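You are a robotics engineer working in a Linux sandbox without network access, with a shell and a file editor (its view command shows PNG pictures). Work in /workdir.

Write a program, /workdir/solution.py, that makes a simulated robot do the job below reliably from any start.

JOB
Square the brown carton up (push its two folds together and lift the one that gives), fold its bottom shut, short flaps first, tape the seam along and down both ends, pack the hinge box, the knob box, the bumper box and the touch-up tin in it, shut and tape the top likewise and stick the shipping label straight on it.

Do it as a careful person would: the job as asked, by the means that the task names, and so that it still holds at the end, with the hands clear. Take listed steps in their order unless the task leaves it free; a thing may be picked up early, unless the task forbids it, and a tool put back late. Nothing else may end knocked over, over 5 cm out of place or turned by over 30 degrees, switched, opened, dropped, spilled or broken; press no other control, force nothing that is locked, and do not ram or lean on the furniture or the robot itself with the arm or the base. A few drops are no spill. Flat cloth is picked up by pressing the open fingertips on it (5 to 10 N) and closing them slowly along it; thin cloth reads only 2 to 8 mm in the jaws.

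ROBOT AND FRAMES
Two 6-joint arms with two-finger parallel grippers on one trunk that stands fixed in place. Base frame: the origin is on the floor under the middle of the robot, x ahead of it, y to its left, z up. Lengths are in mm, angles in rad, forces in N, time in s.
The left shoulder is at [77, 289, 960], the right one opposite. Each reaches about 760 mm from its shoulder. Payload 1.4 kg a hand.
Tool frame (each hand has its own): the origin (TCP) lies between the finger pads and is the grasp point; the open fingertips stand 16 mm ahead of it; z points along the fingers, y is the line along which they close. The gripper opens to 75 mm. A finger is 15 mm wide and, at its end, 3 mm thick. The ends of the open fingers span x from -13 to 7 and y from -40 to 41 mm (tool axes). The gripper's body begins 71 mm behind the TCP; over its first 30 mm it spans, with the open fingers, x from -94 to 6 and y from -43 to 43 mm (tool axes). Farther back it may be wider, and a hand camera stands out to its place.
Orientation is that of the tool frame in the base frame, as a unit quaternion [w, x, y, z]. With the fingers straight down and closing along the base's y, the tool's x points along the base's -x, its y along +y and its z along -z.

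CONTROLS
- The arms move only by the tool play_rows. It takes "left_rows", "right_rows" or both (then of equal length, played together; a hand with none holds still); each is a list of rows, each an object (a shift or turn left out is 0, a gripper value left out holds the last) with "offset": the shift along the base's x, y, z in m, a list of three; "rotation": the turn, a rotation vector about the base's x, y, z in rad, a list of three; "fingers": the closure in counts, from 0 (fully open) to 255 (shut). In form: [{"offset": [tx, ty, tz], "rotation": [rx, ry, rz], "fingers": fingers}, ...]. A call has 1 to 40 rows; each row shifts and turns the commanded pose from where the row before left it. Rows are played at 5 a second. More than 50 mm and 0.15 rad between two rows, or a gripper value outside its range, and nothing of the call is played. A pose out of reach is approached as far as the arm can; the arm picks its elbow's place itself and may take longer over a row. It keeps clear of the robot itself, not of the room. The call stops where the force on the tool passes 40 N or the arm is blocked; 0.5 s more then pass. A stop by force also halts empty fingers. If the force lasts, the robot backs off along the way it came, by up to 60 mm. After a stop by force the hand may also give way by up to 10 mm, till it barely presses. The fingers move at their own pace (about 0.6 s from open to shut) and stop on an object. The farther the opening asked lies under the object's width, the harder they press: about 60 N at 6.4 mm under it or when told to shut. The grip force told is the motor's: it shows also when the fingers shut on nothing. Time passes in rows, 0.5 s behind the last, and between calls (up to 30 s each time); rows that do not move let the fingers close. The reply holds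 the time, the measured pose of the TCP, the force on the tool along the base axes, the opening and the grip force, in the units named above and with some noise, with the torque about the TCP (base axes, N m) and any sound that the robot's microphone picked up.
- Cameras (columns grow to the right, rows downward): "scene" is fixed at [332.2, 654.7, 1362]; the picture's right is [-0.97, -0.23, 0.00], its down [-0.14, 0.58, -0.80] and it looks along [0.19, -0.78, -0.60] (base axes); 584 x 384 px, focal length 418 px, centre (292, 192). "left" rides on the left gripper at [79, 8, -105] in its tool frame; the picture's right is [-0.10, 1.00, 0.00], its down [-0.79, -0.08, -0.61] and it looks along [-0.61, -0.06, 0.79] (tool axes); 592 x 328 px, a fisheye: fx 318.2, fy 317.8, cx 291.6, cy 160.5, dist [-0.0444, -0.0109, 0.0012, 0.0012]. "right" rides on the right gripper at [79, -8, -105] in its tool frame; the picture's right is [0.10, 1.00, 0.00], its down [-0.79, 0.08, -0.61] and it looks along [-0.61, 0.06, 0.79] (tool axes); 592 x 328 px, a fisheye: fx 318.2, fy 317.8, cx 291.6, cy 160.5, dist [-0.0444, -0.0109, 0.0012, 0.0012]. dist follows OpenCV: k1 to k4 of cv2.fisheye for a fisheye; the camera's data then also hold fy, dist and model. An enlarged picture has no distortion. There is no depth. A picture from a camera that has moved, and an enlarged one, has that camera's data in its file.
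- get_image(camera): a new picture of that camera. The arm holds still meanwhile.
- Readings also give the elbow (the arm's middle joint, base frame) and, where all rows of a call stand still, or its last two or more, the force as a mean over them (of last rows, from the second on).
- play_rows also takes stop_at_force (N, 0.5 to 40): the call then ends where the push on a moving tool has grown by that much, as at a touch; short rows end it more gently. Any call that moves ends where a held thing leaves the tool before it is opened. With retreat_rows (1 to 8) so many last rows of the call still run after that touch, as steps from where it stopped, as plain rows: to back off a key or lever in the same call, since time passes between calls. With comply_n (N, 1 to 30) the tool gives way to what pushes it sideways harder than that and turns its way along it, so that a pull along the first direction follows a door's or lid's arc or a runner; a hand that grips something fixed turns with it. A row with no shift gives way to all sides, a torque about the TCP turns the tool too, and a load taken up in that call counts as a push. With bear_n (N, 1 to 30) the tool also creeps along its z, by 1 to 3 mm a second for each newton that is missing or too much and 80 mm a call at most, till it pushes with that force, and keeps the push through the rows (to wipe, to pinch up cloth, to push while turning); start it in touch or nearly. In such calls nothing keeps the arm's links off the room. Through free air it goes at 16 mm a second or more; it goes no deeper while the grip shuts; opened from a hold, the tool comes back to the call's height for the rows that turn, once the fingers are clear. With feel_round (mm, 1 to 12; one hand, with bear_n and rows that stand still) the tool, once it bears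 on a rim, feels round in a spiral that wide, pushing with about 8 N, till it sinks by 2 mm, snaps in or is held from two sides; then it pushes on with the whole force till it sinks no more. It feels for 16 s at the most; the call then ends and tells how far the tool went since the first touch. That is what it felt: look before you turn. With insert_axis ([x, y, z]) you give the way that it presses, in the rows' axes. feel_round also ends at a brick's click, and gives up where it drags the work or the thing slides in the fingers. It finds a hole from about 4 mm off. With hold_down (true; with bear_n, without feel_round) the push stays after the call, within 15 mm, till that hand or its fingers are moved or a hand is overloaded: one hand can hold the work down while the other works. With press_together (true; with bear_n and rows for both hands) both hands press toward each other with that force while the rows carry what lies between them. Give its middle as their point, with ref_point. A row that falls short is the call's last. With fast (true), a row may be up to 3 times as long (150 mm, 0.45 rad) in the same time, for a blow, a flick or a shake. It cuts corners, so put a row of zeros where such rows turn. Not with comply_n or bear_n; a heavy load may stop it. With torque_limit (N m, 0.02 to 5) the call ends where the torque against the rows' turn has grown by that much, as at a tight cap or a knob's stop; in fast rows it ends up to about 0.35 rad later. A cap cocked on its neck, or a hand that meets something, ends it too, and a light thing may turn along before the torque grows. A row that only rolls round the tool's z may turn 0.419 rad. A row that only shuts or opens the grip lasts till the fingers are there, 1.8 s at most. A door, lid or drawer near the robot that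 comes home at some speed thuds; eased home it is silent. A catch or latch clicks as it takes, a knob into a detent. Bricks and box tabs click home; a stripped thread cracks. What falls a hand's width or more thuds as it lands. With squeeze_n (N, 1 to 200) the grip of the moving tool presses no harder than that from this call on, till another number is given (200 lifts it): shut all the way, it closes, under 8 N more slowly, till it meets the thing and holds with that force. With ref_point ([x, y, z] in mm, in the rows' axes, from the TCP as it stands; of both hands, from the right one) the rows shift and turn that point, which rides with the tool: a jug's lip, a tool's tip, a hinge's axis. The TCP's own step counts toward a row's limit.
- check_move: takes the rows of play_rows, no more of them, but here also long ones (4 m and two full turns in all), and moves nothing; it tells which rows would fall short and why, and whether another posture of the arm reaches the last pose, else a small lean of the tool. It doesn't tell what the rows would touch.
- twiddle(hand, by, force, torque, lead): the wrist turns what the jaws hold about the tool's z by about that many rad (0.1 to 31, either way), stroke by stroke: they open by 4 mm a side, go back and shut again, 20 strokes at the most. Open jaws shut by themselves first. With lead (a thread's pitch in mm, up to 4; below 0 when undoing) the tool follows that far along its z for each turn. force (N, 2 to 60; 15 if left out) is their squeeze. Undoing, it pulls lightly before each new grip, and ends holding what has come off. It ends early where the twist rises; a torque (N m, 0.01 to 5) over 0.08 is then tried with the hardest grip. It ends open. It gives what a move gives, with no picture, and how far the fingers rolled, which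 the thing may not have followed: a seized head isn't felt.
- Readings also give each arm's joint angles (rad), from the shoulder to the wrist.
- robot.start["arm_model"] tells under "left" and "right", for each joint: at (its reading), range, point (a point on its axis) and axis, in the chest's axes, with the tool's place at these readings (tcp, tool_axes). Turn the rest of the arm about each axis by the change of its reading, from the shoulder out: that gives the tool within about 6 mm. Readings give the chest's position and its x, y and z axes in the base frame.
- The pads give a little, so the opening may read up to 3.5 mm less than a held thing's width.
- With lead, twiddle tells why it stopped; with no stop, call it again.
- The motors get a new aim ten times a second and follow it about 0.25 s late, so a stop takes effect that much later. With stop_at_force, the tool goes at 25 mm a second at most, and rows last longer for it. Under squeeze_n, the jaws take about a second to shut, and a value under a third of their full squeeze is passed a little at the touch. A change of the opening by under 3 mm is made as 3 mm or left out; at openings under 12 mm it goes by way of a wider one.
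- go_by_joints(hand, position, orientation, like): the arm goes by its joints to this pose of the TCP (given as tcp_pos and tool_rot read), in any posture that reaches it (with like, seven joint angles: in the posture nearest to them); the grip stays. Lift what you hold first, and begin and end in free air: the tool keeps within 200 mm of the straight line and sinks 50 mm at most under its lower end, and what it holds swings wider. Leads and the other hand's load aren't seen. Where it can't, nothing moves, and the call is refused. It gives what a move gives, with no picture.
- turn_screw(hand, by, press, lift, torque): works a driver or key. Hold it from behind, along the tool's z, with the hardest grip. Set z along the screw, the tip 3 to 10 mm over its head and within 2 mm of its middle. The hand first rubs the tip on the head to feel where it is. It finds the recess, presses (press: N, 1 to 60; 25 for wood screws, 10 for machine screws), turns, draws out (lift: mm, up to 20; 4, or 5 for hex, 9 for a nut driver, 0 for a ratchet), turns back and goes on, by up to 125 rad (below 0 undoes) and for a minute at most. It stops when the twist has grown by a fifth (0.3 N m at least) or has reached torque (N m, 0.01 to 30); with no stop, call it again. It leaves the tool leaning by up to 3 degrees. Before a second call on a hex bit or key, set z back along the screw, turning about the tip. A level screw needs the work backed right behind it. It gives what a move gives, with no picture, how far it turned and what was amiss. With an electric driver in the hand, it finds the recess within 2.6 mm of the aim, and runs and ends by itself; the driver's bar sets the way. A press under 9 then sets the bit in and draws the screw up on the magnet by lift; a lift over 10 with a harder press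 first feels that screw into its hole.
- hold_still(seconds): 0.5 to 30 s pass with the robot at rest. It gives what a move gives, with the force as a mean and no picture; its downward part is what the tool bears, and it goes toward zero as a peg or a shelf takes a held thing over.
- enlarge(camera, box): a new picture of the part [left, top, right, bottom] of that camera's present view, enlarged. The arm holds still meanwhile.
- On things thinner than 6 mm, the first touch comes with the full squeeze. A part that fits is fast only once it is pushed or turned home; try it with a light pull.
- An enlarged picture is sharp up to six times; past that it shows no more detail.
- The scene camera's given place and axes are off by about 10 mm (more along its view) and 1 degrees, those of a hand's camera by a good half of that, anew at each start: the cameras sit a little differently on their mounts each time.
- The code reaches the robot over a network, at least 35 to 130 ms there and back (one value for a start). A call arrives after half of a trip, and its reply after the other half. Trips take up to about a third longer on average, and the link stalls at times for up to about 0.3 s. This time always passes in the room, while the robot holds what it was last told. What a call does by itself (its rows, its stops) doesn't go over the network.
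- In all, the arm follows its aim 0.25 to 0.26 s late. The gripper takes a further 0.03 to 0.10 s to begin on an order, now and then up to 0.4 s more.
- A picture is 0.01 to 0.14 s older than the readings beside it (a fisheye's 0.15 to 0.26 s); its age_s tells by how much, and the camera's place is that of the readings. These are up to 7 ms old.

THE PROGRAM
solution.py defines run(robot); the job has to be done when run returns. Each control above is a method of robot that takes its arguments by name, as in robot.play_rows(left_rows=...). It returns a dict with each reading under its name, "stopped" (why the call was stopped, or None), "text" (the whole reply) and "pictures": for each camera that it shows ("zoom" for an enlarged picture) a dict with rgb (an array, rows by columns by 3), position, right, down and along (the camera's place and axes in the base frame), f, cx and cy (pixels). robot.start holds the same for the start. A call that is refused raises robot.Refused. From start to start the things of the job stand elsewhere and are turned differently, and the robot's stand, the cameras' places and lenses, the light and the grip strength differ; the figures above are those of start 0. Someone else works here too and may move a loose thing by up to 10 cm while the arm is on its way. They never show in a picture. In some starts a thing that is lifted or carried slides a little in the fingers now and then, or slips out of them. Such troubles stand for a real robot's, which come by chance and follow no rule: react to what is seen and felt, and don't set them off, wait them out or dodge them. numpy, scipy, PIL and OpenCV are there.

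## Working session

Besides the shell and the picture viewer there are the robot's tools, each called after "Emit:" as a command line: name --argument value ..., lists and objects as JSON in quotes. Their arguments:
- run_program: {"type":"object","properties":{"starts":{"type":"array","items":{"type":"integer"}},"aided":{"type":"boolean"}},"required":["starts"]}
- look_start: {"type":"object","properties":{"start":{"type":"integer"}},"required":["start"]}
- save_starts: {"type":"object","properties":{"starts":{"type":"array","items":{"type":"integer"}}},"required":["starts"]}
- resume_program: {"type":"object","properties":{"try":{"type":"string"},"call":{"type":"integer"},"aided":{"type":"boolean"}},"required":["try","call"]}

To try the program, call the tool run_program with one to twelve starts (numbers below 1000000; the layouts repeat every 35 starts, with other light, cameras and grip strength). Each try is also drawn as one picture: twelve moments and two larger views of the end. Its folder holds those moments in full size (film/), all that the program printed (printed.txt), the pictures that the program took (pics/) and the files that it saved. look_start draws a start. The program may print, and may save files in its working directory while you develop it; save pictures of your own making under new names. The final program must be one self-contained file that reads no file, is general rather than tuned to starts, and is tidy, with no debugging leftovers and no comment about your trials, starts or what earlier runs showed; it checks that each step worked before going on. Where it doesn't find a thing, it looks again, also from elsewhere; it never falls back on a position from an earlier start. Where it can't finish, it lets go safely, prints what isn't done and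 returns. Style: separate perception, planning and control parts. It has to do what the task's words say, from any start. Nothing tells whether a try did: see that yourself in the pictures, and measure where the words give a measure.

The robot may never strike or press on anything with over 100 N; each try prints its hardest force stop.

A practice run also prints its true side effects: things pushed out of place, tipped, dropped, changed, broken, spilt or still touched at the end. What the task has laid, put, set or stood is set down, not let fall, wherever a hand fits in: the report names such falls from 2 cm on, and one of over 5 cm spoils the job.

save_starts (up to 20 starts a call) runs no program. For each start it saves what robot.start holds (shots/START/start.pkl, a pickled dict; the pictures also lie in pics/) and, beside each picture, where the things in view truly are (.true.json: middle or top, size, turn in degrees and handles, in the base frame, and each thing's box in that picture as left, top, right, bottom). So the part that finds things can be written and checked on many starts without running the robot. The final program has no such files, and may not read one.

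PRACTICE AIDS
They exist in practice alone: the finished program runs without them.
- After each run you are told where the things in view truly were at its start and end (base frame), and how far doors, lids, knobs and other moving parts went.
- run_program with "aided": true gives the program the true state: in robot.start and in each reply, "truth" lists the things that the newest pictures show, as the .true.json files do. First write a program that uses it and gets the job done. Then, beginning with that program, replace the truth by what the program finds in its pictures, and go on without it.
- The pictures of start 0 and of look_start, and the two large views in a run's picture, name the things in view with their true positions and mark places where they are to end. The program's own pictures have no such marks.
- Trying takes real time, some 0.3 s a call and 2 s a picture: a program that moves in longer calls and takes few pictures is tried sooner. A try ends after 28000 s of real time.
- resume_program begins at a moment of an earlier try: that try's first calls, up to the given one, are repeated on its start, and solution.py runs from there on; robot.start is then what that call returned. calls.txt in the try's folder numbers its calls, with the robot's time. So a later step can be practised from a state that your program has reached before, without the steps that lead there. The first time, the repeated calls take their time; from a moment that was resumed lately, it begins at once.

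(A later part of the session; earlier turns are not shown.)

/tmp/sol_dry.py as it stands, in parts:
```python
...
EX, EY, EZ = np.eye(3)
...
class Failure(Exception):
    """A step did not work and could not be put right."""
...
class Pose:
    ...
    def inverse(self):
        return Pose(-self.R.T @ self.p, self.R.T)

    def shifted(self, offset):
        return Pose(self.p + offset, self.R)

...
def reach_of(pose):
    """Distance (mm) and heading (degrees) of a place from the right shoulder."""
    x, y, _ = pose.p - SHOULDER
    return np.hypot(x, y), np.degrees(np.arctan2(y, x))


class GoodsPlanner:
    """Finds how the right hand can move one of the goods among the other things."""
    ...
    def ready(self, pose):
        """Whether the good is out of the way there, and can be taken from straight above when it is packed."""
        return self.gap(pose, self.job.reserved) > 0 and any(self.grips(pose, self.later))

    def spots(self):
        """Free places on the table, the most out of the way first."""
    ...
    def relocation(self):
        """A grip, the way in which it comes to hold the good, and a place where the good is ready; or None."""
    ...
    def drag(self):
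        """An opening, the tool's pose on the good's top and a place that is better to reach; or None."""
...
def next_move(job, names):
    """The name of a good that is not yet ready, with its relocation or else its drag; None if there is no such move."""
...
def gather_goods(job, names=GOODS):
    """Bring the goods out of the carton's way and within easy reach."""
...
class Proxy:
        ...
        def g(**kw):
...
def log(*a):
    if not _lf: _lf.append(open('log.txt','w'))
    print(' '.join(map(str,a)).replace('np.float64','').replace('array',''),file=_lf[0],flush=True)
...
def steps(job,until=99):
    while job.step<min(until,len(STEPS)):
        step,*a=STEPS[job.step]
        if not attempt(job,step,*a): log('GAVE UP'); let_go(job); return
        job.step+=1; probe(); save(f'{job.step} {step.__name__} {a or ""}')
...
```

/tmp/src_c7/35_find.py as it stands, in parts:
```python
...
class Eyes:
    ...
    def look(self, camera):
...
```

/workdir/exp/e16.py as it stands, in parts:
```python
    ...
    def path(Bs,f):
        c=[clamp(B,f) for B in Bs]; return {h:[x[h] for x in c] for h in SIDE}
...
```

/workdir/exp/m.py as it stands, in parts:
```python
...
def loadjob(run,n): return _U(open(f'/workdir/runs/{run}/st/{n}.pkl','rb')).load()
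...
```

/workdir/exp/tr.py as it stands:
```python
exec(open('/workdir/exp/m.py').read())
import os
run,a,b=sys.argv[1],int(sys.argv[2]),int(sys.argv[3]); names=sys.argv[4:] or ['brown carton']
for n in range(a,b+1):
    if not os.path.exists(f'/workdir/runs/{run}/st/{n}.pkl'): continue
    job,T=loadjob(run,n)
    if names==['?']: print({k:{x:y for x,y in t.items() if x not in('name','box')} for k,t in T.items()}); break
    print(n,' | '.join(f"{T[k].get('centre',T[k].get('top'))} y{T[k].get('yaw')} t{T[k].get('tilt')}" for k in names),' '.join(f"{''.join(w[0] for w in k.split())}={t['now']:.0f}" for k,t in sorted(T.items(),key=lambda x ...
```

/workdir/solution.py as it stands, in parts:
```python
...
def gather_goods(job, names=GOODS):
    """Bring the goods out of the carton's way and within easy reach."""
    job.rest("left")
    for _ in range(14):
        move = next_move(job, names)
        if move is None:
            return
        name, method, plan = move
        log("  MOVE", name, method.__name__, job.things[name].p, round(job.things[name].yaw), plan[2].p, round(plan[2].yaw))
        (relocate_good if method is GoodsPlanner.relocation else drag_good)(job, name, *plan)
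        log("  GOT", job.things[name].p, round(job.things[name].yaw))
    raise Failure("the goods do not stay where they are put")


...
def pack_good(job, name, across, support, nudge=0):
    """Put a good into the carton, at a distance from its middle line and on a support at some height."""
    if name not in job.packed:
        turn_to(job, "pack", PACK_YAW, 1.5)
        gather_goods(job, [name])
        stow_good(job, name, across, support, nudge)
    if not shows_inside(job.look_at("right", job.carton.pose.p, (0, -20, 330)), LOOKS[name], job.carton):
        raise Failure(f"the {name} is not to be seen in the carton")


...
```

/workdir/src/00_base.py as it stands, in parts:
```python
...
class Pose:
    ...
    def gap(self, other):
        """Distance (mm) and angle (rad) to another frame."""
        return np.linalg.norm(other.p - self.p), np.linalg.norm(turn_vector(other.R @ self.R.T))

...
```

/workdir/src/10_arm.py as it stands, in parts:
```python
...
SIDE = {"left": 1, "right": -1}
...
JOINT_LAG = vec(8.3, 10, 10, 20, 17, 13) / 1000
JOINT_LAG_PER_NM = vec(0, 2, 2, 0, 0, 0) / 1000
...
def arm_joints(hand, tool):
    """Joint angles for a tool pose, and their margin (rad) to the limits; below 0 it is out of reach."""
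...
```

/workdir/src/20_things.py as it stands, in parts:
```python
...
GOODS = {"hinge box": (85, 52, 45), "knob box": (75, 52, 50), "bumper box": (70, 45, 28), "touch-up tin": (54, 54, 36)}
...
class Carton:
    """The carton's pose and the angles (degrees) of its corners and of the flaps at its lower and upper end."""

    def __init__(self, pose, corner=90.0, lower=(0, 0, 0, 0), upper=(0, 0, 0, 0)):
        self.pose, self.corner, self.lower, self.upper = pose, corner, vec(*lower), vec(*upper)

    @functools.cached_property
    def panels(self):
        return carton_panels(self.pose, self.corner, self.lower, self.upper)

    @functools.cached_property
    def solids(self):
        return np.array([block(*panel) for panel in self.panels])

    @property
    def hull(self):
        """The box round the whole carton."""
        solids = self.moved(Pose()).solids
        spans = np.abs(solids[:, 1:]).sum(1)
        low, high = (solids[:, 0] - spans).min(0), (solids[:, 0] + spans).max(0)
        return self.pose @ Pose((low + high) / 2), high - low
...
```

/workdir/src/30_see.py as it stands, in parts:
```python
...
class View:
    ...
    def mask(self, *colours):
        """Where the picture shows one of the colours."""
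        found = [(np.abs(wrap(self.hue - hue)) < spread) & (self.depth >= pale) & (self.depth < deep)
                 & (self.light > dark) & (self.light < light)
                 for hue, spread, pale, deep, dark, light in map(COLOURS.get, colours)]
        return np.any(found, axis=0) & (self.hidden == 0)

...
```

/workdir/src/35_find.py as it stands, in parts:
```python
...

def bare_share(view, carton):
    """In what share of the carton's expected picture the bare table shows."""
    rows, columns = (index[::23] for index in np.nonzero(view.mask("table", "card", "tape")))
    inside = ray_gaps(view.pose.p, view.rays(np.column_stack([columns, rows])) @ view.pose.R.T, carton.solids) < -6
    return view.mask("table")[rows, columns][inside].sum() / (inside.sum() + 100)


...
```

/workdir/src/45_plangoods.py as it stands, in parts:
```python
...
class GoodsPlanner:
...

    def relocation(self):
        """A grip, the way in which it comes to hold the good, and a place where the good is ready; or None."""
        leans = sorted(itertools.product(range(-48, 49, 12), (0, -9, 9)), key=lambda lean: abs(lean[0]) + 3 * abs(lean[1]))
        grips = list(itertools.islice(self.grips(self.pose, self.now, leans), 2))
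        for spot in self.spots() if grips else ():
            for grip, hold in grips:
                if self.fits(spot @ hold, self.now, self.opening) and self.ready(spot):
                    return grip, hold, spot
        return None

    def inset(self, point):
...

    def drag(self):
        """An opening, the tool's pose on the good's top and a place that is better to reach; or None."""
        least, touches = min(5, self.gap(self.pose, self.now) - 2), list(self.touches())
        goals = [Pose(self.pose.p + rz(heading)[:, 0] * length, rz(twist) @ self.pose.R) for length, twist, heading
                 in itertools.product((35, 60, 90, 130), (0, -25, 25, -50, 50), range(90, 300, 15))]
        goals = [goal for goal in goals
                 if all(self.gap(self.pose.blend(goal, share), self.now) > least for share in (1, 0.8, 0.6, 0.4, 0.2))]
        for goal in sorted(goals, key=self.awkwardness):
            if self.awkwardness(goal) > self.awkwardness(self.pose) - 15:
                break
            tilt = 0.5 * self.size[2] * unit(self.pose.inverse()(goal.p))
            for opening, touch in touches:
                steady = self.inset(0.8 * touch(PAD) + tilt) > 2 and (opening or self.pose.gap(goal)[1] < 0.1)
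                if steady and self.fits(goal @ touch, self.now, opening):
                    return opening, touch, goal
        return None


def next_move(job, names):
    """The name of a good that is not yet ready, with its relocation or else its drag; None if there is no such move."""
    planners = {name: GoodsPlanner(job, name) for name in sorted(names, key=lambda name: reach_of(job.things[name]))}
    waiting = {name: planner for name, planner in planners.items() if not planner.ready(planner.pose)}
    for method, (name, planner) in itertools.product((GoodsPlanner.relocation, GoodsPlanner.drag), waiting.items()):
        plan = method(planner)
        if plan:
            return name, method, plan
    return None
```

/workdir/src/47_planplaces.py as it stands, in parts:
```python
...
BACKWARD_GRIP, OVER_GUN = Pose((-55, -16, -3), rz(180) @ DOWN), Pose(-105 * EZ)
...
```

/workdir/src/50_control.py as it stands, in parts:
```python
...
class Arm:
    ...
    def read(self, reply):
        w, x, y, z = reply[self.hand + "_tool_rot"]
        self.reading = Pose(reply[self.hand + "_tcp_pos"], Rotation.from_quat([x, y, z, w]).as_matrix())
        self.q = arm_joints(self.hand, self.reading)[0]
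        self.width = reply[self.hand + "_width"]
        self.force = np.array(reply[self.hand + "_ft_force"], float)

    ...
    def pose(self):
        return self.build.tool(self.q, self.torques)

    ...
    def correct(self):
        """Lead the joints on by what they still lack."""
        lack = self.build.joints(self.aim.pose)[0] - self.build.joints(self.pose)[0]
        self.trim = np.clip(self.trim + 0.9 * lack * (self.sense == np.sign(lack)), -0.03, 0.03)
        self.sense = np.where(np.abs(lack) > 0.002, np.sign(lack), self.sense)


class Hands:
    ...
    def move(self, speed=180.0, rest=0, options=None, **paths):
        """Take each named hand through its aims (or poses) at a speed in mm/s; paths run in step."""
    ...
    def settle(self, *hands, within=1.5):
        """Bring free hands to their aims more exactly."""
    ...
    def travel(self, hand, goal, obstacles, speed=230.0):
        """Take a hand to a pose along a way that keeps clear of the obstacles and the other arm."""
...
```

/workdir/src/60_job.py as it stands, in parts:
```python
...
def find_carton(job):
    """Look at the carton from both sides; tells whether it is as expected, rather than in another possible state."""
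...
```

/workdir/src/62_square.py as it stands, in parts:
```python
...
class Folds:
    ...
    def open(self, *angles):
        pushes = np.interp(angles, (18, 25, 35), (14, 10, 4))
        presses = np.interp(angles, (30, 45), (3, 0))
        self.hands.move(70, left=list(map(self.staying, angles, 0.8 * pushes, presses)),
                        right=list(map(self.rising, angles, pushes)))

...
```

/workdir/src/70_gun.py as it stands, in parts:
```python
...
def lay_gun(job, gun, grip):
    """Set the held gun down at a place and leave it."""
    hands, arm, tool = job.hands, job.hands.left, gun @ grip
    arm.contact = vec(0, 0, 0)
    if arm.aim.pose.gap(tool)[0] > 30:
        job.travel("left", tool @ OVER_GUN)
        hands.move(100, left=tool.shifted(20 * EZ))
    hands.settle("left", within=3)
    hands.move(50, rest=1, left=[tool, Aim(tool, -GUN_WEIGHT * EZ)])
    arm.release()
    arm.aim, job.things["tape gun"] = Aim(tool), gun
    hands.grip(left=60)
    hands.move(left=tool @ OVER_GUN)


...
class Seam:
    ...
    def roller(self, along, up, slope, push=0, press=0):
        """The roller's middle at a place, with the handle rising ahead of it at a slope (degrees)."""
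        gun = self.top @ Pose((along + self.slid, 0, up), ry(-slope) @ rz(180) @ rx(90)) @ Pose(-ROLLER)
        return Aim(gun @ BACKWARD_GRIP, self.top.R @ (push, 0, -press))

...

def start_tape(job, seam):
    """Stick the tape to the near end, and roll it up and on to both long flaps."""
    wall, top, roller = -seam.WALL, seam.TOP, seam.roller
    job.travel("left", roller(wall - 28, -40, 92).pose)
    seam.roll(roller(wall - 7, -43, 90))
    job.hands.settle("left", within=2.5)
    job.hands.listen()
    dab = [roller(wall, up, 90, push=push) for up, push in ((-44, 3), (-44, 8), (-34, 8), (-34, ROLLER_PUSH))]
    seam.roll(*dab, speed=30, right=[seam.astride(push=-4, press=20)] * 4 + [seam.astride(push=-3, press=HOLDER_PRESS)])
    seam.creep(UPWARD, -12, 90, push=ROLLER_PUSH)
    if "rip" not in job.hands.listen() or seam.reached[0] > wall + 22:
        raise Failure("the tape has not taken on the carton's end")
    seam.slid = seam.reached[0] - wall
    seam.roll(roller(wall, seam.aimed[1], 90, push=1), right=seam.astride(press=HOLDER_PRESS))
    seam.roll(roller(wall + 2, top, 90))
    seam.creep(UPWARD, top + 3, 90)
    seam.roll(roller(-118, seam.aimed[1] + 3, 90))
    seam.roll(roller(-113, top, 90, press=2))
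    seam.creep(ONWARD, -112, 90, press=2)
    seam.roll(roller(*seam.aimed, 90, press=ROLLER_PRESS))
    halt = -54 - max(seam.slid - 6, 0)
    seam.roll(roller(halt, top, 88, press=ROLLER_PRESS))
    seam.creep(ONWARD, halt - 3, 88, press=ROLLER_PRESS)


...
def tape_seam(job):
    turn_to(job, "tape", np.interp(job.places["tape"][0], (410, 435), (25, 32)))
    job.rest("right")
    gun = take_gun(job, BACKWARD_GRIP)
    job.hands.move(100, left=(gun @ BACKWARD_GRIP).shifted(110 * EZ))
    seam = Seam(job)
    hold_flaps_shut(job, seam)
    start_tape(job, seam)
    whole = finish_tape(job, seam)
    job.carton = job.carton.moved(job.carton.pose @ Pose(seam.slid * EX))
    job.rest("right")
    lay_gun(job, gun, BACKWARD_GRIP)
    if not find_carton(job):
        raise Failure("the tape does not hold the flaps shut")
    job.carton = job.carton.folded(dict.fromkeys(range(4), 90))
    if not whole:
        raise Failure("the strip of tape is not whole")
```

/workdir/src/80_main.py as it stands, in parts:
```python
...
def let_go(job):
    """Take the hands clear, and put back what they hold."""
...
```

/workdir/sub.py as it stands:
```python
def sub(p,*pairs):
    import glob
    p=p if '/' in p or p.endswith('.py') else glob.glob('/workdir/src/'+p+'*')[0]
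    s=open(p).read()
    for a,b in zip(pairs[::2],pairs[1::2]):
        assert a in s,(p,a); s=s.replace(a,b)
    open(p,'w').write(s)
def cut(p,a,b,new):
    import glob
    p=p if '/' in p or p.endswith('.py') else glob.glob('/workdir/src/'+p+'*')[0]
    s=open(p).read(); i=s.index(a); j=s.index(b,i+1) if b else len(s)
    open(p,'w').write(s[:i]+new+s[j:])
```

```bash
cd /workdir && grep -n "reserved" src/* | cut -c1-110; cat > /tmp/ed.py <<'E'
from sub import *
sub('45','''    def relocation(self):
        """A grip, the way in which it comes to hold the good, and a place where the good is ready; or None."""
''','''    @functools.cached_property
    def has_room(self):
        return any(map(self.ready, self.spots()))

    def relocations(self):
        """Each a grip, the way in which it comes to hold the good, and a place where the good is ready."""
''','''                    return grip, hold, spot
        return None
''','''                    yield grip, hold, spot
''','''    def drag(self):
        """An opening, the tool's pose on the good's top and a place that is better to reach; or None."""
''','''    def drags(self):
        """Each an opening, the tool's pose on the good's top and a place that is better to reach."""
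''','''                break
            tilt''','''                return
            if self.gap(goal, self.job.reserved) < min(0, self.gap(self.pose, self.job.reserved)) and not self.has_room:
                continue
            tilt''','''                    return opening, touch, goal
        return None
''','''                    yield opening, touch, goal
''')
cut('45','def next_move',None,'''def making_room(job, name):
    """Relocations of other goods that leave a place for one that has none."""
    for other in (other for other in reversed(GOODS) if other != name and other in job.things):
        by_place = itertools.groupby(GoodsPlanner(job, other).relocations(), lambda plan: tuple(plan[2].p))
        for _, plans in itertools.islice(by_place, 8):
            plan, trial = next(plans), copy.copy(job)
            trial.things = {**job.things, other: plan[2]}
            if GoodsPlanner(trial, name).has_room:
                yield other, "relocation", plan


def useful_moves(job, names):
    """Moves that help to make some goods ready, the best first: each a good's name, the kind of move and its plan."""
    planners = {name: GoodsPlanner(job, name) for name in sorted(names, key=lambda name: reach_of(job.things[name]))}
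    waiting = {name: planner for name, planner in planners.items() if not planner.ready(planner.pose)}
    for name, planner in waiting.items():
        yield from ((name, "relocation", plan) for plan in planner.relocations())
    for name, planner in waiting.items():
        yield from () if planner.has_room else making_room(job, name)
    for name, planner in waiting.items():
        yield from ((name, "drag", plan) for plan in planner.drags())


''')
sub('75','next_move(job, names)','next(useful_moves(job, names), None)','name, method, plan = move','name, kind, plan = move','method.__name__','kind','method is GoodsPlanner.relocation','kind == "relocation"',
'''        gather_goods(job, [name])
''','''        job.reserved = job.carton.panels
        gather_goods(job, [name])
''')
E
PYTHONPATH=. python3 /tmp/ed.py; head -16 src/00_base.py; grep -n "next_move\|\.relocation\|\.drag\b" exp/*.py dry.py | cut -c1-120; cat exp/drystub.py dry.py
```

```text
src/45_plangoods.py:46:        return self.gap(pose, self.job.reserved) > 0 and any(self.grips(pose, self.late
src/45_plangoods.py:51:        kept = self.job.reserved + [(pose, np.add(size, FINGER_ROOM)) for pose, size in
src/45_plangoods.py:54:            if box_gaps(middle, self.now + self.job.reserved)[0] > 0:
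src/47_planplaces.py:17:    reserved = [(Pose((x, y + 30, TABLE)), (296, 430, 300)), (Pose((x + 27, y, TABLE))
src/47_planplaces.py:18:    return places, reserved
src/47_planplaces.py:37:        room = min(box_gaps(placed(pose, spheres), job.reserved).min(), 40)
src/60_job.py:25:        self.carton = self.edge = self.left_edge = self.places = self.reserved = self.gun_hom
src/60_job.py:129:    job.places, job.reserved = work_places(job.edge, job.things["tape gun"].p, foot.p)
src/75_goods.py:86:    gather_goods(job, [name for name in GOODS if GoodsPlanner(job, name).gap(job.things[nam
"""Erect, tape, pack, close and label a carton with two soft arms."""
import contextlib
import copy
import functools
import itertools

import cv2
import numpy as np
from scipy import ndimage
from scipy.spatial.distance import cdist
from scipy.spatial.transform import Rotation, Slerp

# ----------------------------------------------------------------------------
# Geometry
# ----------------------------------------------------------------------------

exp/c13.py:6:            m=next_move(job,GOODS)
exp/h1.py:3:    print(job.step,name,'ready',P.ready(P.pose),'touches',len(T),'drag',(lambda d:d and (d[2].p.round(),d[1]
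G['bare_share']=lambda v,c:0
G['shows_inside']=lambda *a:True
G['refine']=lambda views,look,pose:(None if look is LOOKS['label'] and S['job'].hands.right.aim.pose.p[2]>pose.p[2]+120 and not S['job'].labelled else pose,1)
Hands.listen=lambda s:'rip'
#!/usr/bin/env python3
"""Kinematic dry run of solution.py against a fake robot: dry.py [layout]"""
import os,sys,pickle,runpy,re,glob,shutil,json,time
os.environ['OMP_NUM_THREADS']=os.environ['OPENBLAS_NUM_THREADS']='1'
import numpy as np
from scipy.spatial.transform import Rotation as Ro
K=int(sys.argv[1]) if sys.argv[1:] else 8; D=f'/tmp/dry{K}'
shutil.rmtree(D,ignore_errors=True); os.makedirs(D); os.chdir(D)
G=runpy.run_path(os.environ.get('SOL','/workdir/solution.py')); G=G['run'].__globals__; S=G['_S']; globals().update({k:v for k,v in G.items() if not k.startswith('__')})
def truths(k): return {t['name']:t for f in glob.glob(f'/workdir/shots/{k}/pics/*.true.json') for t in json.load(open(f))['things']}
def flat_truth(T):
    t=T.get('brown carton inside') 
    if t: return np.r_[vec(*t['top'][:2])+45*vec(-sind(t['yaw']),cosd(t['yaw'])),t['yaw']]
    t=T['brown carton left wall']; yaw=np.degrees(np.arctan2(-t['axis'][1],-t['axis'][0]))-90
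    return np.r_[vec(*t['centre'][:2])+35*vec(cosd(yaw),sind(yaw)),yaw]
OFF={'orange':(0,0),'green':(50,58),'red':(110,0),'yellow':(170,58)}
BLK={2:(320,-508),8:(320,-558),12:(270,-508),15:(320,-558),20:(320,-508),26:(270,-608),29:(270,-608),34:(320,-558)}
GUN={4:(466,502,5),8:(444,402,5),12:(394,452,5),14:(544,352,5),17:(567,451,12),20:(468,454,12),22:(609,521,7),24:(510,574,6),26:(378,322,1),28:(688,427,5),29:(386,358,3),30:(398,342,5)}
def survey(job):
    k=K; T=truths(k); b=[np.array(T[c+' profile block']['centre'][:2])-o for c,o in OFF.items() if c+' profile block' in T]; b=b[0] if b else vec(*BLK[k])
    for h in SIDE: a=job.hands[h]; a.q=vec(*REST[h]); a.reading=arm_chain(h,a.q)[0]; a.restart()
    job.edge=b[0]-95; job.left_edge=b[1]+1075; l=T['shipping label']; job.things['label']=Pose(l['centre'],rz(l['yaw']+90))
    foot=standing(*{**pickle.load(open('/workdir/exp/leaf.pkl','rb')),26:(590,104,2),29:(642,-16,0),22:(822,216,-2),17:(766,192,-2)}[k],TABLE)
    job.fixed=[(foot @ Pose(R=ry(LEAFLET_LEAN)) @ Pose(np.multiply(LEAFLET, (0.5, 0, 0.5))), LEAFLET),(Pose((b[0]+110,b[1]+58,740)),(210,26,90)),(Pose((b[0]+130,b[1]-187,740)),(360,400,90))]
    for n in GOODS: job.things[n]=Pose(T[n]['centre'],rz(T[n]['yaw']))
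    job.carton=lying_carton(*flat_truth(T)); job.things['tape gun']=standing(*GUN.get(k,(b[0]+134,b[1]+960,5)),769)
    job.places,job.reserved=work_places(job.edge,job.things['tape gun'].p,foot.p)
G['STEPS'][0]=(survey,)
G['refine']=lambda views,look,pose:(pose,1); G['fit_carton']=lambda views,c:(c,1)
def search(job,hand,name): job.look_at(hand,job.things[name].p,(200-job.things[name].p[0]/2,0,310)); return job.things[name]
G['search']=search
exec(open('/workdir/exp/drystub.py').read())
class Fake:
    class Refused(Exception): pass
    def __init__(s):
        s.start=pickle.load(open(f'/workdir/shots/{K}/start.pkl','rb')); s.start['text']=''; s.start['stopped']=None; s.rows=0
    def __getattr__(s,k):
        def f(**kw):
            r=dict(s.start); s.rows+=max(len(kw.get('left_rows',[])),len(kw.get('right_rows',[])))
            for h,a in S['job'].hands.arms.items():
                q=a.build.joints(a.aim.pose)[0]; p=arm_chain(h,q-a.build.twist(weight_torques(h,q)))[0]
                r[h+'_tcp_pos']=p.p; r[h+'_tool_rot']=np.roll(Ro.from_matrix(p.R).as_quat(),1); r[h+'_width']=a.width if a.aim.fingers is None else a.aim.fingers
                if kw.get('squeeze_n')==35 and h=='right' or a.load[1]: r[h+'_width']=a.opening-21.5 if h=='right' else 21
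                if h=="right" and a.opening==30 and a.width<1 and a.aim.fingers is None: r[h+"_width"]=0
                if kw.get('squeeze_n')==200 and h=='left' and a.aim.fingers==0 and a.opening==65: r[h+'_width']=21
            return r
        return f
G['DRY']=True; bad={}
def note(kind,v):
    k=(S['job'].step+1,STEPS[S['job'].step][0].__name__[:9]); d=bad.setdefault(k,{}); d[kind]=min(round(float(v),2 if abs(v)<3 else None),d.get(kind,99))
def j(self,pose):
    q,m=self.build.joints(pose)
    if m<0.04: note('TIGHT'+self.hand[0],m); log('TIGHT',self.hand,round(m,2),q*100,pose.p)
    return q
Arm.joints_for=j
cf=Arm.command_for
def c(self,aim,*a):
    r=cf(self,aim,*a); job=S['job']; H=job.hands; c.n+=1
    if c.n%3: return r
    sp={h:placed(a.build.seat,arm_spheres(h,a.build.joints(a.aim.pose)[0],a.width if a.aim.fingers is None else a.aim.fingers,a.held)) for h,a in H.arms.items()}
    g=arm_gap(*sp.values())
    if g<8: note('GAP',g)
    if body_gap(r)<0: note('BODY',body_gap(r))
    s=sp[self.hand]; s=s[np.linalg.norm(s[:,:3]-aim.pose.p,axis=1)>30]
    for n,b in [('leaflet',job.fixed[:1]),('clutter',job.fixed[1:])]+[(n,bulk(n,p)) for n,p in job.things.items()]:
        g=box_gaps(s,b).min()
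        if g<(-6 if aim.pose.gap(b[0][0])[0]<70 else 1): note('HIT'+self.hand[0]+' '+n[:5],g)
    return r
c.n=0; Arm.command_for=c
_t=G['tuned']
def t(hands,paths,scenes,size):
    p=_t(hands,paths,scenes,size); e=min(eases(hands,paths(p),scenes(p)))
    if e<0.25 and not(-0.07<e<0 and 'fold' in STEPS[S['job'].step][0].__name__): note('EASE',e)
    return p
G['tuned']=t
f=Fake(); G['run'](f)
print(*[l.strip()[:110] for l in open('log.txt') if l.startswith('FAIL')][:3],K,'done',S['job'].step,'rows',f.rows,'calls',S['robot'].n,'cpu %.0f'%time.process_time(),' | '.join(f"{k[0]} {k[1]}: "+' '.join(f'{a} {b}' for a,b in d.items()) for k,d in bad.items()))
```

```bash
cd /workdir && cat > exp/p57.py <<'E'
exec(open('/workdir/exp/m.py').read())
import time
for n in (176,433,458):
    job,T=loadjob('070_start57',n); print('--',n)
    for _ in range(8):
        t=time.process_time(); m=next(useful_moves(job,GOODS),None)
        if not m: print('none',round(time.process_time()-t,1),[GoodsPlanner(job,g).ready(job.things[g]) for g in GOODS]); break
        print(m[0],m[1],m[2][2].p.round(),round(m[2][2].yaw),round(time.process_time()-t,1)); job.things[m[0]]=m[2][2]
E
python3 exp/p57.py
for r in 39 64; do n=$(awk '/^#[0-9]/{n=substr($1,2)} /was missed/{print n; exit}' runs/070_start$r/log.txt); echo $r $n; awk -v n=$n '/^#[0-9]/{k=substr($1,2)+0} k>n-22&&k<=n-4' runs/070_start$r/log.txt | sed 's/  */ /g' | cut -c1-125; done
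```

```text
-- 176
touch-up tin relocation [ 456. -332.  758.] 0 0.2
bumper box drag [ 689. -103.  754.] -18 0.4
bumper box drag [631. -88. 754.] -18 0.5
bumper box drag [631. -53. 754.] 32 1.0
bumper box relocation [ 536. -316.  754.] -90 0.1
none 0.0 [True, True, True, True]
-- 433
touch-up tin relocation [ 456. -332.  758.] 0 0.2
bumper box drag [ 505. -133.  754.] 64 1.3
bumper box relocation [ 536. -316.  754.] 90 0.0
none 0.0 [True, True, True, True]
-- 458
touch-up tin relocation [ 456. -332.  758.] 0 0.2
bumper box relocation [ 536. -316.  754.] 90 0.1
none 0.0 [True, True, True, True]
39 87
#68 t114.6 r aim [ 297.3 -315.4 1041.7] err [ 0.9 -1.5 0.4] [-0.5 -0.4 -0. ] P [ 0. 0.4 -1. ] w 74.9 g 10
CAL [440.6 282.8 -91.3] 0.6805705493135109
 LOC [670. 60. 70.] 0.79 0.86
 LOC [ 326. -280. 60.] 0.86 0.95
 LOC [ 374. -416. 0.] 0.64 0.78
 LOC [574. -40. -10.] 0.91 0.85
 LOC [ 494. -416. 0.] 0.71 0.6
 LOC [ 426. -260. -5.] 0.97 0.94
 LOC [ 410. -460. -5.] 0.6 0.25
 LOC [514. 500. -5.] 0.55 0.0
 LOC [ 666. -152. -10.] 0.89 0.87
 LOC [282. 636. -90.] 0.53 0.57
 LOC [698. 260. -90.] 0.49 0.0
 LOC [474. 500. 10.] 0.77 0.8
 LOC [546. 496. 140.] 0.65 0.42
 LOC [494. 548. -80.] 0.51 0.39
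 T#70 FBF=0 LBF=0 LW=2 C=[436.0, 286.0, 742.0] yaw -91.0 tilt 0
== 1 survey at call 70 t115.8 cpu 20 real 202
#71 t134.4 l aim [ 196.2 489.5 1040.7] err [-1.8 -0.6 -2.3] [-0.5 0.5 0.1] P [0.2 0. 0.2] w 74.9 g 5
 MOVE bumper box relocation [571.8 -37. 754. ] -8 [ 272. -380. 754.] 60
#72 t137.8 r aim [549.8 -41.2 798.9] err [-2. -1.5 -4. ] [-0.4 0.7 0.1] P [0.2 0.1 0. ] w 65.0 g 11
 APP bumper box (([-3.1, -0.9, 0. ]), (-0.2)) 0.86
#75 t140.4 r aim [556.8 -40.1 777.3] err [-1.3 0.2 -2.3] [-0.4 0.4 0.2] P [ 0.2 0.1 -0.3] w 65.0 g 12
#77 t142.5 r aim [556.8 -40.1 777.3] err [-5.5 -2.2 -8. ] [-0.6 0.9 -0. ] P [ 0.1 -0. 0.6] w 65.0 g 24
#78 t143.5 r aim [556.8 -40.1 777.3] err [3.9 0.5 2.2] [ 0.5 -0.7 -0.2] P [-0.1 0.1 -0.7] w 65.0 g 25
#79 t144.5 r aim [556.8 -40.1 777.3] err [-3.8 -2.2 -4.1] [-0.1 0.8 -0.2] P [ 0. -0.1 0.2] w 65.0 g 16
#80 t145.6 r aim [568.7 -37.9 752. ] err [-6. -1.5 -4.8] [-0.3 1. -0.2] P [ 0.1 -0.2 0.1] w 65.0 g 13
#82 t147.7 r aim [568.7 -37.9 752. ] err [2.7 1. 1.9] [ 0.2 -0.4 -0. ] P [-0.1 -0.1 -0.1] w 65.0 g 16
#83 t148.7 r aim [568.7 -37.9 752. ] err [-2.9 -2.1 -4.5] [-0.3 0.6 0. ] P [-0.2 -0.2 1.1] w 65.0 g 25
64 204
#183 t318.0 r aim [ 565.1 -339.6 805.7] err [-3.1 1.2 -2.3] [-0.1 0.5 0. ] P [ 0.3 -0.4 -0.6] w 75.0 g 6
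 LOC [ 594. -412. 10.] 0.83 0.58
#186 t321.7 r aim [ 565.1 -519.6 805.7] err [-3.6 -2.3 -3.1] [ 0.1 0.6 -0.2] P [ 0.1 0.1 -0.1] w 75.0 g 11
 LOC [ 594. -412. 10.] 0.86 0.73
 LOC [ 430. -560. 0.] 0.54 0.31
#189 t326.7 r aim [ 571.3 -413.5 799.5] err [-5.6 -0.8 -6.4] [ 0.1 1.3 -0. ] P [0.2 0.2 0.5] w 65.0 g 16
#190 t328.1 r aim [ 581. -413. 777.6] err [-2.5 0.4 -3.2] [ 0.3 0.3 -0.5] P [ 0. -0. -0.4] w 65.0 g 12
#192 t330.2 r aim [ 581. -413. 777.6] err [1.9 2.9 0.2] [ 0.1 -0.1 0.4] P [ 0.2 -0.3 -0.7] w 65.0 g 26
#193 t331.2 r aim [ 581. -413. 777.6] err [-0.4 0.2 -1.5] [ 0. -0. 0.1] P [-0.2 0. 0.2] w 65.0 g 19
#194 t332.4 r aim [ 592.4 -412.5 752. ] err [-2.2 4. -3.1] [0.3 0.3 0.3] P [-0.2 -0.3 0.3] w 65.0 g 11
#196 t334.5 r aim [ 592.4 -412.5 752. ] err [ 3.8 -0.1 3.2] [ 0.1 -0.6 -0. ] P [ 0.1 -0.1 -0.3] w 65.0 g 14
#197 t335.5 r aim [ 592.4 -412.5 752. ] err [-2.2 -0.6 -3.4] [-0.2 0.4 -0.1] P [-0.2 0.1 1.2] w 65.0 g 17
#198 t336.7 r aim [ 592.4 -412.5 752. ] err [ 7. -2.2 8.1] [-0.3 -0.9 -0.3] P [ 0.7 -0.1 -1.6] w 65.0 g 23
#199 t337.9 r aim [ 592.4 -412.5 752. ] err [ 7.1 -2.3 8.4] [-0.3 -1. -0.3] P [ 0.7 -0.1 -1.6] w 65.0 g 23
#200 t339.9 r aim [ 577.5 -415.5 807.5] err [ 2.5 -2.6 2.4] [-0.3 -0.5 -0.1] P [ 0.1 0.1 -0.3] w 65.0 g 14
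```

```bash
cd /workdir && grep -n "JOINT_LAG\|JOINT_STIFF" src/10_arm.py; cat > exp/fr.py <<'E'
exec(open('/workdir/exp/m.py').read())
import os
np.set_printoptions(precision=2,suppress=True,linewidth=200)
for k in (38,39,49,52,55,57,61,63,64,67):
    D={h:[] for h in SIDE}; last={}
    for n in range(1,71):
        if not os.path.exists(f'runs/070_start{k}/st/{n}.pkl'): continue
        job,_=loadjob(f'070_start{k}',n)
        for h in SIDE:
            a=job.hands[h]
            if h in last and last[h].gap(a.command)[0]<1e-6: 
                continue
            last[h]=a.command
            lag=arm_joints(h,a.command)[0]-a.q; nom=JOINT_LAG+JOINT_LAG_PER_NM*np.abs(a.torques)
            D[h].append((lag/nom,a.sense))
    for h in SIDE:
        r,s=np.array(D[h]).transpose(1,0,2); out=[]
        for j in range(6):
            m=np.abs(s[:,j])>0.99; A=np.c_[s[m,j],np.ones(m.sum())]; x=np.linalg.lstsq(A,r[m,j],rcond=None)[0]; out.append((*x,np.std(r[m,j]-A@x)))
        print(k,h[0],*np.array(out).T)
E
python3 exp/fr.py; W=140 ./lg 070_start64 68 186 'LOC|MOVE|APP|GOT|FAIL|=='; python3 exp/tr.py 070_start64 60 220 "bumper box" | awk '{k=$2$3$4$5; if(k!=p) print; p=k}'
```

```text
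12:JOINT_STIFFNESS = vec(80, 80, 80, 11, 11, 11)
13:JOINT_LAG = vec(8.3, 10, 10, 20, 17, 13) / 1000
14:JOINT_LAG_PER_NM = vec(0, 2, 2, 0, 0, 0) / 1000
38 l [0.97 0.92 0.81 1.21 1.4  1.16] [ 0.04  0.02  0.05 -0.11 -0.03  0.21] [0.2  0.15 0.19 0.17 0.14 0.19]
38 r [0.99 0.96 0.78 1.06 1.16 1.27] [-0.22 -0.04  0.05 -0.15 -0.06 -0.03] [0.21 0.12 0.19 0.28 0.15 0.42]
39 l [0.75 0.88 0.81 0.81 0.97 1.09] [-0.04  0.08 -0.05 -0.05 -0.05  0.13] [0.23 0.13 0.26 0.32 0.04 0.21]
39 r [0.97 0.86 0.68 1.16 1.02 1.18] [ 0.08 -0.03  0.05 -0.09 -0.09  0.22] [0.23 0.19 0.29 0.29 0.46 0.29]
49 l [0.91 0.86 0.9  1.19 1.21 1.14] [ 0.06  0.09 -0.13  0.1  -0.01  0.06] [0.23 0.15 0.2  0.22 0.16 0.19]
49 r [0.73 0.96 0.82 1.15 1.03 1.05] [-0.08  0.03  0.07  0.   -0.25 -0.17] [0.25 0.19 0.32 0.27 0.54 0.29]
52 l [0.78 0.93 0.78 1.21 1.25 1.38] [ 0.21  0.06 -0.04 -0.03  0.02  0.04] [0.42 0.16 0.17 0.25 0.16 0.29]
52 r [1.08 0.9  0.91 1.05 1.07 1.36] [-0.01 -0.05  0.14 -0.08 -0.1   0.16] [0.23 0.14 0.26 0.23 0.14 0.18]
55 l [1.12 0.94 0.76 0.95 1.01 1.06] [-0.03  0.01 -0.07  0.03  0.03  0.02] [0.14 0.09 0.16 0.16 0.11 0.17]
55 r [0.79 0.9  0.82 0.93 1.21 1.1 ] [ 0.1   0.03 -0.07  0.06  0.1   0.01] [0.24 0.17 0.21 0.25 0.14 0.29]
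57 l [1.03 0.9  1.09 1.01 1.12 1.07] [ 0.1   0.05  0.07 -0.11 -0.03  0.13] [0.36 0.36 0.37 0.31 0.11 0.27]
57 r [0.66 0.82 0.96 1.3  0.89 0.87] [ 0.03 -0.04  0.08 -0.07 -0.12  0.28] [0.51 0.22 0.19 0.35 0.21 0.47]
61 l [1.09 0.81 0.95 1.11 1.4  1.13] [ 0.    0.09 -0.15  0.01 -0.07 -0.06] [0.21 0.17 0.16 0.23 0.19 0.23]
61 r [0.79 0.95 1.06 1.07 1.18 1.14] [ 0.14  0.06 -0.01  0.01  0.01  0.  ] [0.34 0.13 0.26 0.3  0.16 0.42]
63 l [0.95 0.88 0.87 0.98 1.11 1.14] [ 0.01  0.06 -0.12  0.08 -0.12  0.13] [0.18 0.15 0.21 0.2  0.14 0.23]
63 r [0.86 0.95 0.97 1.3  1.29 1.34] [-0.04 -0.    0.03  0.05 -0.06 -0.04] [0.2  0.16 0.24 0.47 0.14 0.47]
64 l [1.13 0.78 0.94 1.32 1.18 1.4 ] [ 0.08  0.04 -0.11  0.03 -0.04  0.03] [0.35 0.15 0.23 0.23 0.2  0.14]
64 r [0.89 0.84 0.79 0.97 1.12 1.05] [ 0.09  0.03  0.14 -0.2  -0.1   0.05] [0.2  0.17 0.35 0.41 0.32 0.44]
67 l [0.94 0.88 0.96 1.21 1.28 1.26] [ 0.04  0.01  0.02 -0.02  0.02 -0.11] [0.41 0.1  0.27 0.27 0.14 0.18]
67 r [0.79 0.94 0.68 0.76 1.27 1.34] [-0.16 -0.08  0.1  -0.1   0.01 -0.09] [0.32 0.12 0.23 0.29 0.17 0.32]
 LOC [398. -328. 70.] 0.91 0.79
 LOC [266. -332. 50.] 0.83 0.78
 LOC [310. -560. 0.] 0.56 0.55
 LOC [594. -416. 0.] 0.86 0.83
 LOC [426. -556. 0.] 0.6 0.46
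 LOC [410. -184. -5.] 0.98 0.85
 LOC [410. 388. -5.] 0.67 0.43
 LOC [330. 336. -5.] 0.58 0.12
 LOC [510. -304. 20.] 0.9 0.72
 LOC [646. -172. -80.] 0.52 0.36
 LOC [238. 604. 0.] 0.5 0.36
 LOC [382. 352. 0.] 0.86 0.83
 LOC [454. 352. 140.] 0.73 0.59
 LOC [406. 400. -80.] 0.59 0.53
== 1 survey @70 t116.0
 MOVE hinge box relocation [392.7 -324.2 762.5] 72 [216. -476. 762.5] 90
 APP hinge box (([1.1, -0.6, 0.]), (-0.9)) 0.89
 GOT [213.7 -467.8 762.5] 92
 MOVE touch-up tin relocation [408.2 -184.2 758.] -6 [296. -492. 758.] -90
 APP touch-up tin (([-4. , 0.9, 0.]), (-1.3)) 0.86
 GOT [292.1 -486.7 758.] -90
== 2 clear_table @117 t195.8
 APP tape gun (([4.2, 0.1, 0.]), (0.2)) 0.56
 APP tape gun (([-2.5, 0.1, 0.]), (-0.9)) 0.73
== 3 park_gun @133 t220.2
== 4 slide_flat_carton @175 t300.2
 MOVE bumper box relocation [593.2 -411.2 754.] 0 [376. -460. 754.] -90
 APP bumper box None 0.64
 LOC [594. -412. 10.] 0.82 0.58
 LOC [594. -412. 10.] 0.83 0.58
 LOC [594. -412. 10.] 0.86 0.73
 LOC [430. -560. 0.] 0.54 0.31
61 [605.0, -409.0, 754.0] y2.0 t0 
```

```bash
cd /workdir && cat > /tmp/ed.py <<'E'
from sub import *
sub('50','''        """Lead the joints on by what they still lack."""
''','''        """Lead the joints on by what they still lack; those that have to turn back get less lead at first."""
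''','''        self.trim = np.clip(self.trim + 0.9 * lack * (self.sense == np.sign(lack)), -0.03, 0.03)
        self.sense = np.where(np.abs(lack) > 0.002, np.sign(lack), self.sense)
''','''        leading = self.sense * np.sign(lack) > 0.7
        self.trim = np.clip(self.trim + 0.9 * lack * leading, -0.03, 0.03)
        self.sense = np.where(leading | (np.abs(lack) < 0.002), self.sense, np.sign(lack) * (0.8, 0.8, 0.75, 1, 1, 1))
''')
E
PYTHONPATH=. python3 /tmp/ed.py; python3 exp/tr.py 070_start55 305 352 "red tape gun" | awk '{k=$2$3$4$5$6; if(k!=p) print; p=k}'; W=140 ./lg 070_start55 345 356 .; n=$(awk '/^#[0-9]/{n=substr($1,2)} /held up/{print n; exit}' runs/070_start67/log.txt); W=230 ./lg 070_start67 $((n-4)) $((n+2)) .
```

```text
306 [447.0, 498.0, 769.0] y-30.0 t0 
313 [448.0, 499.0, 769.0] y-30.0 t0 
314 [444.0, 500.0, 844.0] y-29.0 t20 
315 [443.0, 500.0, 844.0] y-29.0 t20 
319 [443.0, 500.0, 843.0] y-29.0 t20 
322 [442.0, 500.0, 843.0] y-29.0 t20 
323 [232.0, -81.0, 1013.0] y-57.0 t107 
324 [254.0, -70.0, 1012.0] y-65.0 t108 
326 [256.0, -74.0, 1024.0] y-65.0 t110 
327 [256.0, -75.0, 1027.0] y-65.0 t110 
328 [258.0, -75.0, 1030.0] y-65.0 t110 
329 [264.0, -71.0, 1033.0] y-65.0 t111 
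330 [275.0, -67.0, 1035.0] y-59.0 t111 
331 [279.0, -67.0, 1037.0] y-56.0 t112 
332 [279.0, -67.0, 1045.0] y-56.0 t111 
333 [279.0, -66.0, 1051.0] y-56.0 t112 
334 [279.0, -66.0, 1053.0] y-56.0 t111 
335 [279.0, -66.0, 1057.0] y-56.0 t111 
336 [279.0, -66.0, 1118.0] y-56.0 t112 
338 [279.0, -66.0, 1117.0] y-56.0 t111 
339 [440.0, 499.0, 837.0] y-30.0 t22 
340 [461.0, 491.0, 784.0] y-30.0 t6 
342 [461.0, 491.0, 778.0] y-29.0 t4 
343 [462.0, 491.0, 778.0] y-29.0 t4 
344 [461.0, 491.0, 777.0] y-29.0 t3 
345 [462.0, 492.0, 769.0] y-30.0 t0 
347 [463.0, 492.0, 769.0] y-31.0 t0 
#345 t679.0 l aim [384.2 512.8 766.] err [11.8 -3.5 10.8] [-1.8 -3.5 -0.6] P [0.5 1.7 -15.1] w 21.8 g 39
 STOP 346 stopped in row 2 (left hand): the force on the tool passed its limit at 40 N (the readings are from after the stop); the commanded
FAIL an arm was held up on its way 7 ['let_go', 'lay_gun', 'grip', 'play']
#347 t682.0 l aim [381.2 540.8 805.7] err [-0.4 -1.6 -2.9] [-0.4 0.3 -0.1] P [-0.2 0. 0.1] w 59.8 g 20
#348 t684.0 r aim [322.3 -316.7 1087.9] err [4. 0.2 -0.5] [-0.2 -0.6 -0.1] P [-0. -0. -0.3] w 75.0 g 1
#349 t685.5 r aim [289.7 -313.5 1040.3] err [-2.2 -0.6 -3.] [-0.3 0.7 -0.] P [0. 0.2 1.] w 75.0 g 4
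#352 t688.5 r aim [289.7 -313.5 1040.3] err [0.3 -0.2 0.7] [-0.1 -0.1 0.1] P [0.2 0.1 -1.] w 75.0 g 5
#353 t692.8 l aim [205.6 488.8 1052.3] err [-1.1 -1.4 -3.7] [-0.3 0.4 0.2] P [-0.2 -0.2 1.5] w 74.9 g 8
#356 t695.8 l aim [205.6 488.8 1052.3] err [0.6 1.1 -1.2] [-0.1 -0.1 0.] P [-0.2 -0.2 -0.1] w 74.9 g 3
#698 t1293.8 r aim [480.3 -363.4 760.] err [-1.7 1.4 -1.6] [0.1 0.1 0.1] P [-0.1 -0.3 0.] w 74.9 g 6
#699 t1294.8 r aim [480.3 -363.4 760.] err [3. -0.5 0.7] [-0. 0. 0.2] P [0. -0.2 0.2] w 74.9 g 10
#700 t1295.8 r aim [480.3 -363.4 760.] err [-1. -0.7 -2.4] [0. 0.4 0.1] P [0.2 -0.1 1.] w 74.9 g 18
#701 t1297.8 r aim [480.3 -363.4 760.] err [-0.9 -1. -2.] [0. 0.4 -0.] P [0.2 -0.1 0.8] w 52.8 g 18
 STOP 702 stopped in row 4 (right hand): the held thing left the tool; the commanded pose is now the measured one [(([188.7, 484.8, 1063.8]), [196.9, 485.7, 1058.3]), (([487. , -373. , 831.7]), [480.6, -366.3, 811.3])]
FAIL an arm was held up on its way 8 ['pack_good', 'stow_good', 'take_good', 'move']
#703 t1301.9 l aim [235.1 492.9 1091.6] err [0.7 2.6 -2.8] [-0. -0.2 -0.3] P [-0.1 -0.3 0.6] w 74.6 g 3
```

```bash
cd /workdir && cat > exp/gt.py <<'E'
exec(open('/workdir/exp/m.py').read())
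import os
np.set_printoptions(precision=0,suppress=True,linewidth=200)
for run in sys.argv[1:]:
    ns=sorted(int(f[:-4]) for f in os.listdir(f'runs/{run}/st') if f[0].isdigit() and f.endswith('pkl')); out=[]; cur=None
    for n in ns:
        if n<70 or n>1100: continue
        job,T=loadjob(run,n); a=job.hands.left
        if not a.held:
            if cur: out.append(cur); cur=None
            continue
        t=T['red tape gun']; g=a.pose@job.borrowed['left'][2].inverse()
        d=round(t['tilt']-np.degrees(np.arccos(g.R[2,2])))
        if cur is None: cur=[f"#{n}{'B' if job.borrowed['left'][2].gap(BACKWARD_GRIP)[1]<0.01 else 'F'}:"]; pt=t; pd=99
        if t!=pt and abs(d-pd)>=3: cur.append(d); pd=d
        pt=t
    print(run,' '.join(' '.join(map(str,c)) for c in out))
E
time python3 exp/gt.py $(ls runs | grep -E "^0(68|70)") 2>&1 | cut -c1-250; grep -n "GRIP" src/4*.py src/2*.py | head -5
```

```text
068_start10 #146F: 0 #369B: 0 8 5 -2 #453B: 0 4 -2 #817B: 0 #923F: 1
068_start12 #140F: 0 #316B: 0 #717B: 0 #766B: -1 #823B: -1 #887F: 1
068_start17 #102F: 1 #307B: 0 #360B: 0 #431B: 0
068_start22 #128F: 1 #322B: 0 3 -3
068_start28 
068_start3 #123F: 0
068_start5 #80F: 0 #355B: 0
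068_start8 #102F: 0 #251B: 1 #621B: -1 #674B: 0 #743F: 1
070_start38 #124F: 0 #285B: 0
070_start39 #139F: 0 #361B: 0 #756B: 0 #827F: 0
070_start49 #103F: 1 #364B: 0 #744B: 0 #810F: 0
070_start52 #105F: 0 #331B: 0 #714B: 0 #778F: 1
070_start55 #103F: 0 #314B: 19 1 -4 #410B: 0 #854B: 3 -2 #923F: 0
070_start57 #148F: 1 #373B: 0
070_start61 #106F: 1 #286B: 0
070_start63 #162F: 1 #367B: 0 3 -2 #436B: 0 7 -3 #503B: 0 -3 0
070_start64 #125F: 0
070_start67 #129F: 0 #318B: 0 3 -2 #388B: 0 #839B: 0 #904F: -1
src/47_planplaces.py:6:FORWARD_GRIPS = [Pose((-68, -16, -3), ry(-lean) @ DOWN) for lean in range(0, 50, 7)]
src/47_planplaces.py:7:BACKWARD_GRIP, OVER_GUN = Pose((-55, -16, -3), rz(180) @ DOWN), Pose(-105 * EZ)
src/47_planplaces.py:21:def gun_grip(job, poses, grips=FORWARD_GRIPS):
src/47_planplaces.py:45:                and gun_grip(job, [pose], [BACKWARD_GRIP]) and gun_grip(job, [home, pose])):
real	1m4.921s
user	0m8.643s
sys	0m26.819s
```

```bash
cd /workdir && sed -n '150,$p' src/35_find.py | grep -n "^def " ; cat > /tmp/ed.py <<'E'
from sub import *
sub('35','''def bare_share(''','''def roll_shift(before, after):
    """By how many pixels the held tape gun's roll has shifted between two pictures of the holding hand."""
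    was, now = (view.mask("tape")[:, 200:400] for view in (before, after))
    near = ndimage.maximum_filter1d(was, 61, axis=0)
    return np.median((now & near).sum(0) - was.sum(0))


def bare_share(''')
sub('70','''    hands.settle("left", within=3)
''','','''def start_tape(job, seam):''','''def bring_gun(job, seam, gripped):
    """Bring the roller before the near end, and make sure that the gun sits in the fingers as in an earlier picture."""
    job.travel("left", seam.roller(-seam.WALL - 28, -40, 92).pose)
    shift = roll_shift(gripped, job.look("left"))
    log("  SHIFT", shift)
    if abs(shift) > 70:
        raise Failure("the tape gun has slid in the fingers")


def start_tape(job, seam):''','''    job.travel("left", roller(wall - 28, -40, 92).pose)
''','','''    job.hands.move(100, left=(gun @ BACKWARD_GRIP).shifted(110 * EZ))
''','''    gripped = job.look("left")
    job.hands.move(100, left=(gun @ BACKWARD_GRIP).shifted(110 * EZ))
''','''    start_tape(job, seam)
    whole''','''    bring_gun(job, seam, gripped)
    start_tape(job, seam)
    whole''')
E
PYTHONPATH=. python3 /tmp/ed.py; echo "G['roll_shift']=lambda a,b:0" >> exp/drystub.py
cat > exp/e41.py <<'E'
def main(robot,job,H):
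    job.look('left'); let_go(job); find_carton(job); steps(job,13)
E
./mk all | cut -c1-300; NODRY=1 ./mk e41 070_start55 329
```

```text
7:def bare_share(view, carton):
14:def shows_inside(view, look, carton):
21:def guess_flat_carton(views):
42:def finger_corners(views):
57:def calibrate(views, place):
8 done 23 rows 3728 calls 406 cpu 50 
```

Emit:
resume_program --try "070_start55" --call 329 --aided true

```text
start 55: the program ran to its end; ended at 701 s after 23 calls; force stops 0; side effects: none; picture: runs/072_start55/film.png
truly, at the start (base frame, mm): brown carton middle [372.0, 197.0, 742.0], turned -80.0 degrees; hinge box middle [393.0, -162.0, 762.0], turned 168.0 degrees; brown carton inside top [328.0, 190.0, 828.0], turned -80.0 degrees; knob box middle [392.0, -357.0, 765.0], turned 179.0 degrees; bumper box middle [603.0, -41.0, 754.0], turned 100.0 degrees; touch-up tin middle [603.0, 62.0, 758.0], turned -29.0 degrees; shipping label middle [641.0, -207.0, 815.0], turned -98.0 degrees; brown carton back bottom flap middle [308.0, 14.0, 752.0], turned to 0.0 degrees (shut 90.0, open 0.0); brown carton back wall middle [401.0, 30.0, 752.0], turned to 178.0 degrees (shut 90.0, open 0.0); brown carton front bottom flap middle [280.0, 182.0, 742.0], turned to 0.0 degrees (shut 90.0, open 0.0); brown carton left bottom flap middle [278.0, 217.0, 749.0], turned to 0.0 degrees (shut 90.0, open 0.0); brown carton left wall middle [366.0, 232.0, 749.0], turned to 2.0 degrees (shut 90.0, open 0.0); brown carton back top flap middle [493.0, 46.0, 752.0], turned to 0.0 degrees (shut 90.0, open 0.0); brown carton left top flap middle [455.0, 247.0, 749.0], turned to 0.0 degrees (shut 90.0, open 0.0); brown carton front top flap middle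 [465.0, 213.0, 742.0], turned to 0.0 degrees (shut 90.0, open 0.0); green profile block middle [420.0, -450.0, 761.0], turned -90.0 degrees
truly, at the end (base frame, mm): brown carton middle [388.0, 219.0, 864.0], turned -174.0 degrees; hinge box middle [318.0, -288.0, 762.0], turned -150.0 degrees; brown carton inside top [471.0, 271.0, 864.0], turned -174.0 degrees; knob box middle [392.0, -357.0, 765.0], turned 179.0 degrees; bumper box middle [481.0, -272.0, 754.0], turned 53.0 degrees; touch-up tin middle [329.0, -428.0, 758.0], turned -55.0 degrees; shipping label middle [641.0, -207.0, 815.0], turned -98.0 degrees; brown carton right wall middle [475.0, 227.0, 985.0], turned to 90.1 degrees (shut 90.0, open 0.0); brown carton right top flap middle [483.0, 137.0, 985.0], turned to 0.2 degrees (shut 90.0, open 0.0); brown carton right bottom flap middle [470.0, 271.0, 942.0], turned to 93.6 degrees (shut 90.0, open 0.0); brown carton front top flap middle [397.0, 125.0, 864.0], turned to 0.5 degrees (shut 90.0, open 0.0); brown carton front bottom flap middle [414.0, 299.0, 864.0], turned to 50.8 degrees (shut 90.0, open 0.0); brown carton back bottom flap middle [520.0, 308.0, 863.0], turned to 52.4 degrees (shut 90.0, open 0.0); brown carton back wall middle [561.0, 235.0, 863.0], turned to 89.9 degrees (shut 90.0, open 0.0); brown carton back top flap middle [569.0, 141.0, 863.0], turned to 1.4 degrees (shut 90.0, open 0.0); brown carton left bottom flap middle [471.0, 268.0, 785.0], turned to 97.0 degrees (shut 90.0, open 0.0)
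truly, parts that move: brown carton back bottom flap turns from 90 (shut) to 0 (open) degrees: 0 at the start, 0 to 90.4 on the way, 52.4 at the end; brown carton back wall turns from 90 (shut) to 0 (open) degrees: 178 at the start, 89.9 to 178 on the way, 89.9 at the end; brown carton front bottom flap turns from 90 (shut) to 0 (open) degrees: 0 at the start, 0 to 53.5 on the way, 50.8 at the end; brown carton left bottom flap turns from 90 (shut) to 0 (open) degrees: 0 at the start, 0 to 98.7 on the way, 97 at the end; brown carton left wall turns from 90 (shut) to 0 (open) degrees: 2 at the start, 2 to 90.1 on the way, 90.1 at the end; brown carton back top flap turns from 90 (shut) to 0 (open) degrees: 0 at the start, -0.4 to 1.4 on the way, 1.4 at the end; brown carton left top flap turns from 90 (shut) to 0 (open) degrees: 0 at the start, 0 to 0.3 on the way, 0.3 at the end; brown carton front top flap turns from 90 (shut) to 0 (open) degrees: 0 at the start, 0 to 2.1 on the way, 0.5 at the end
```

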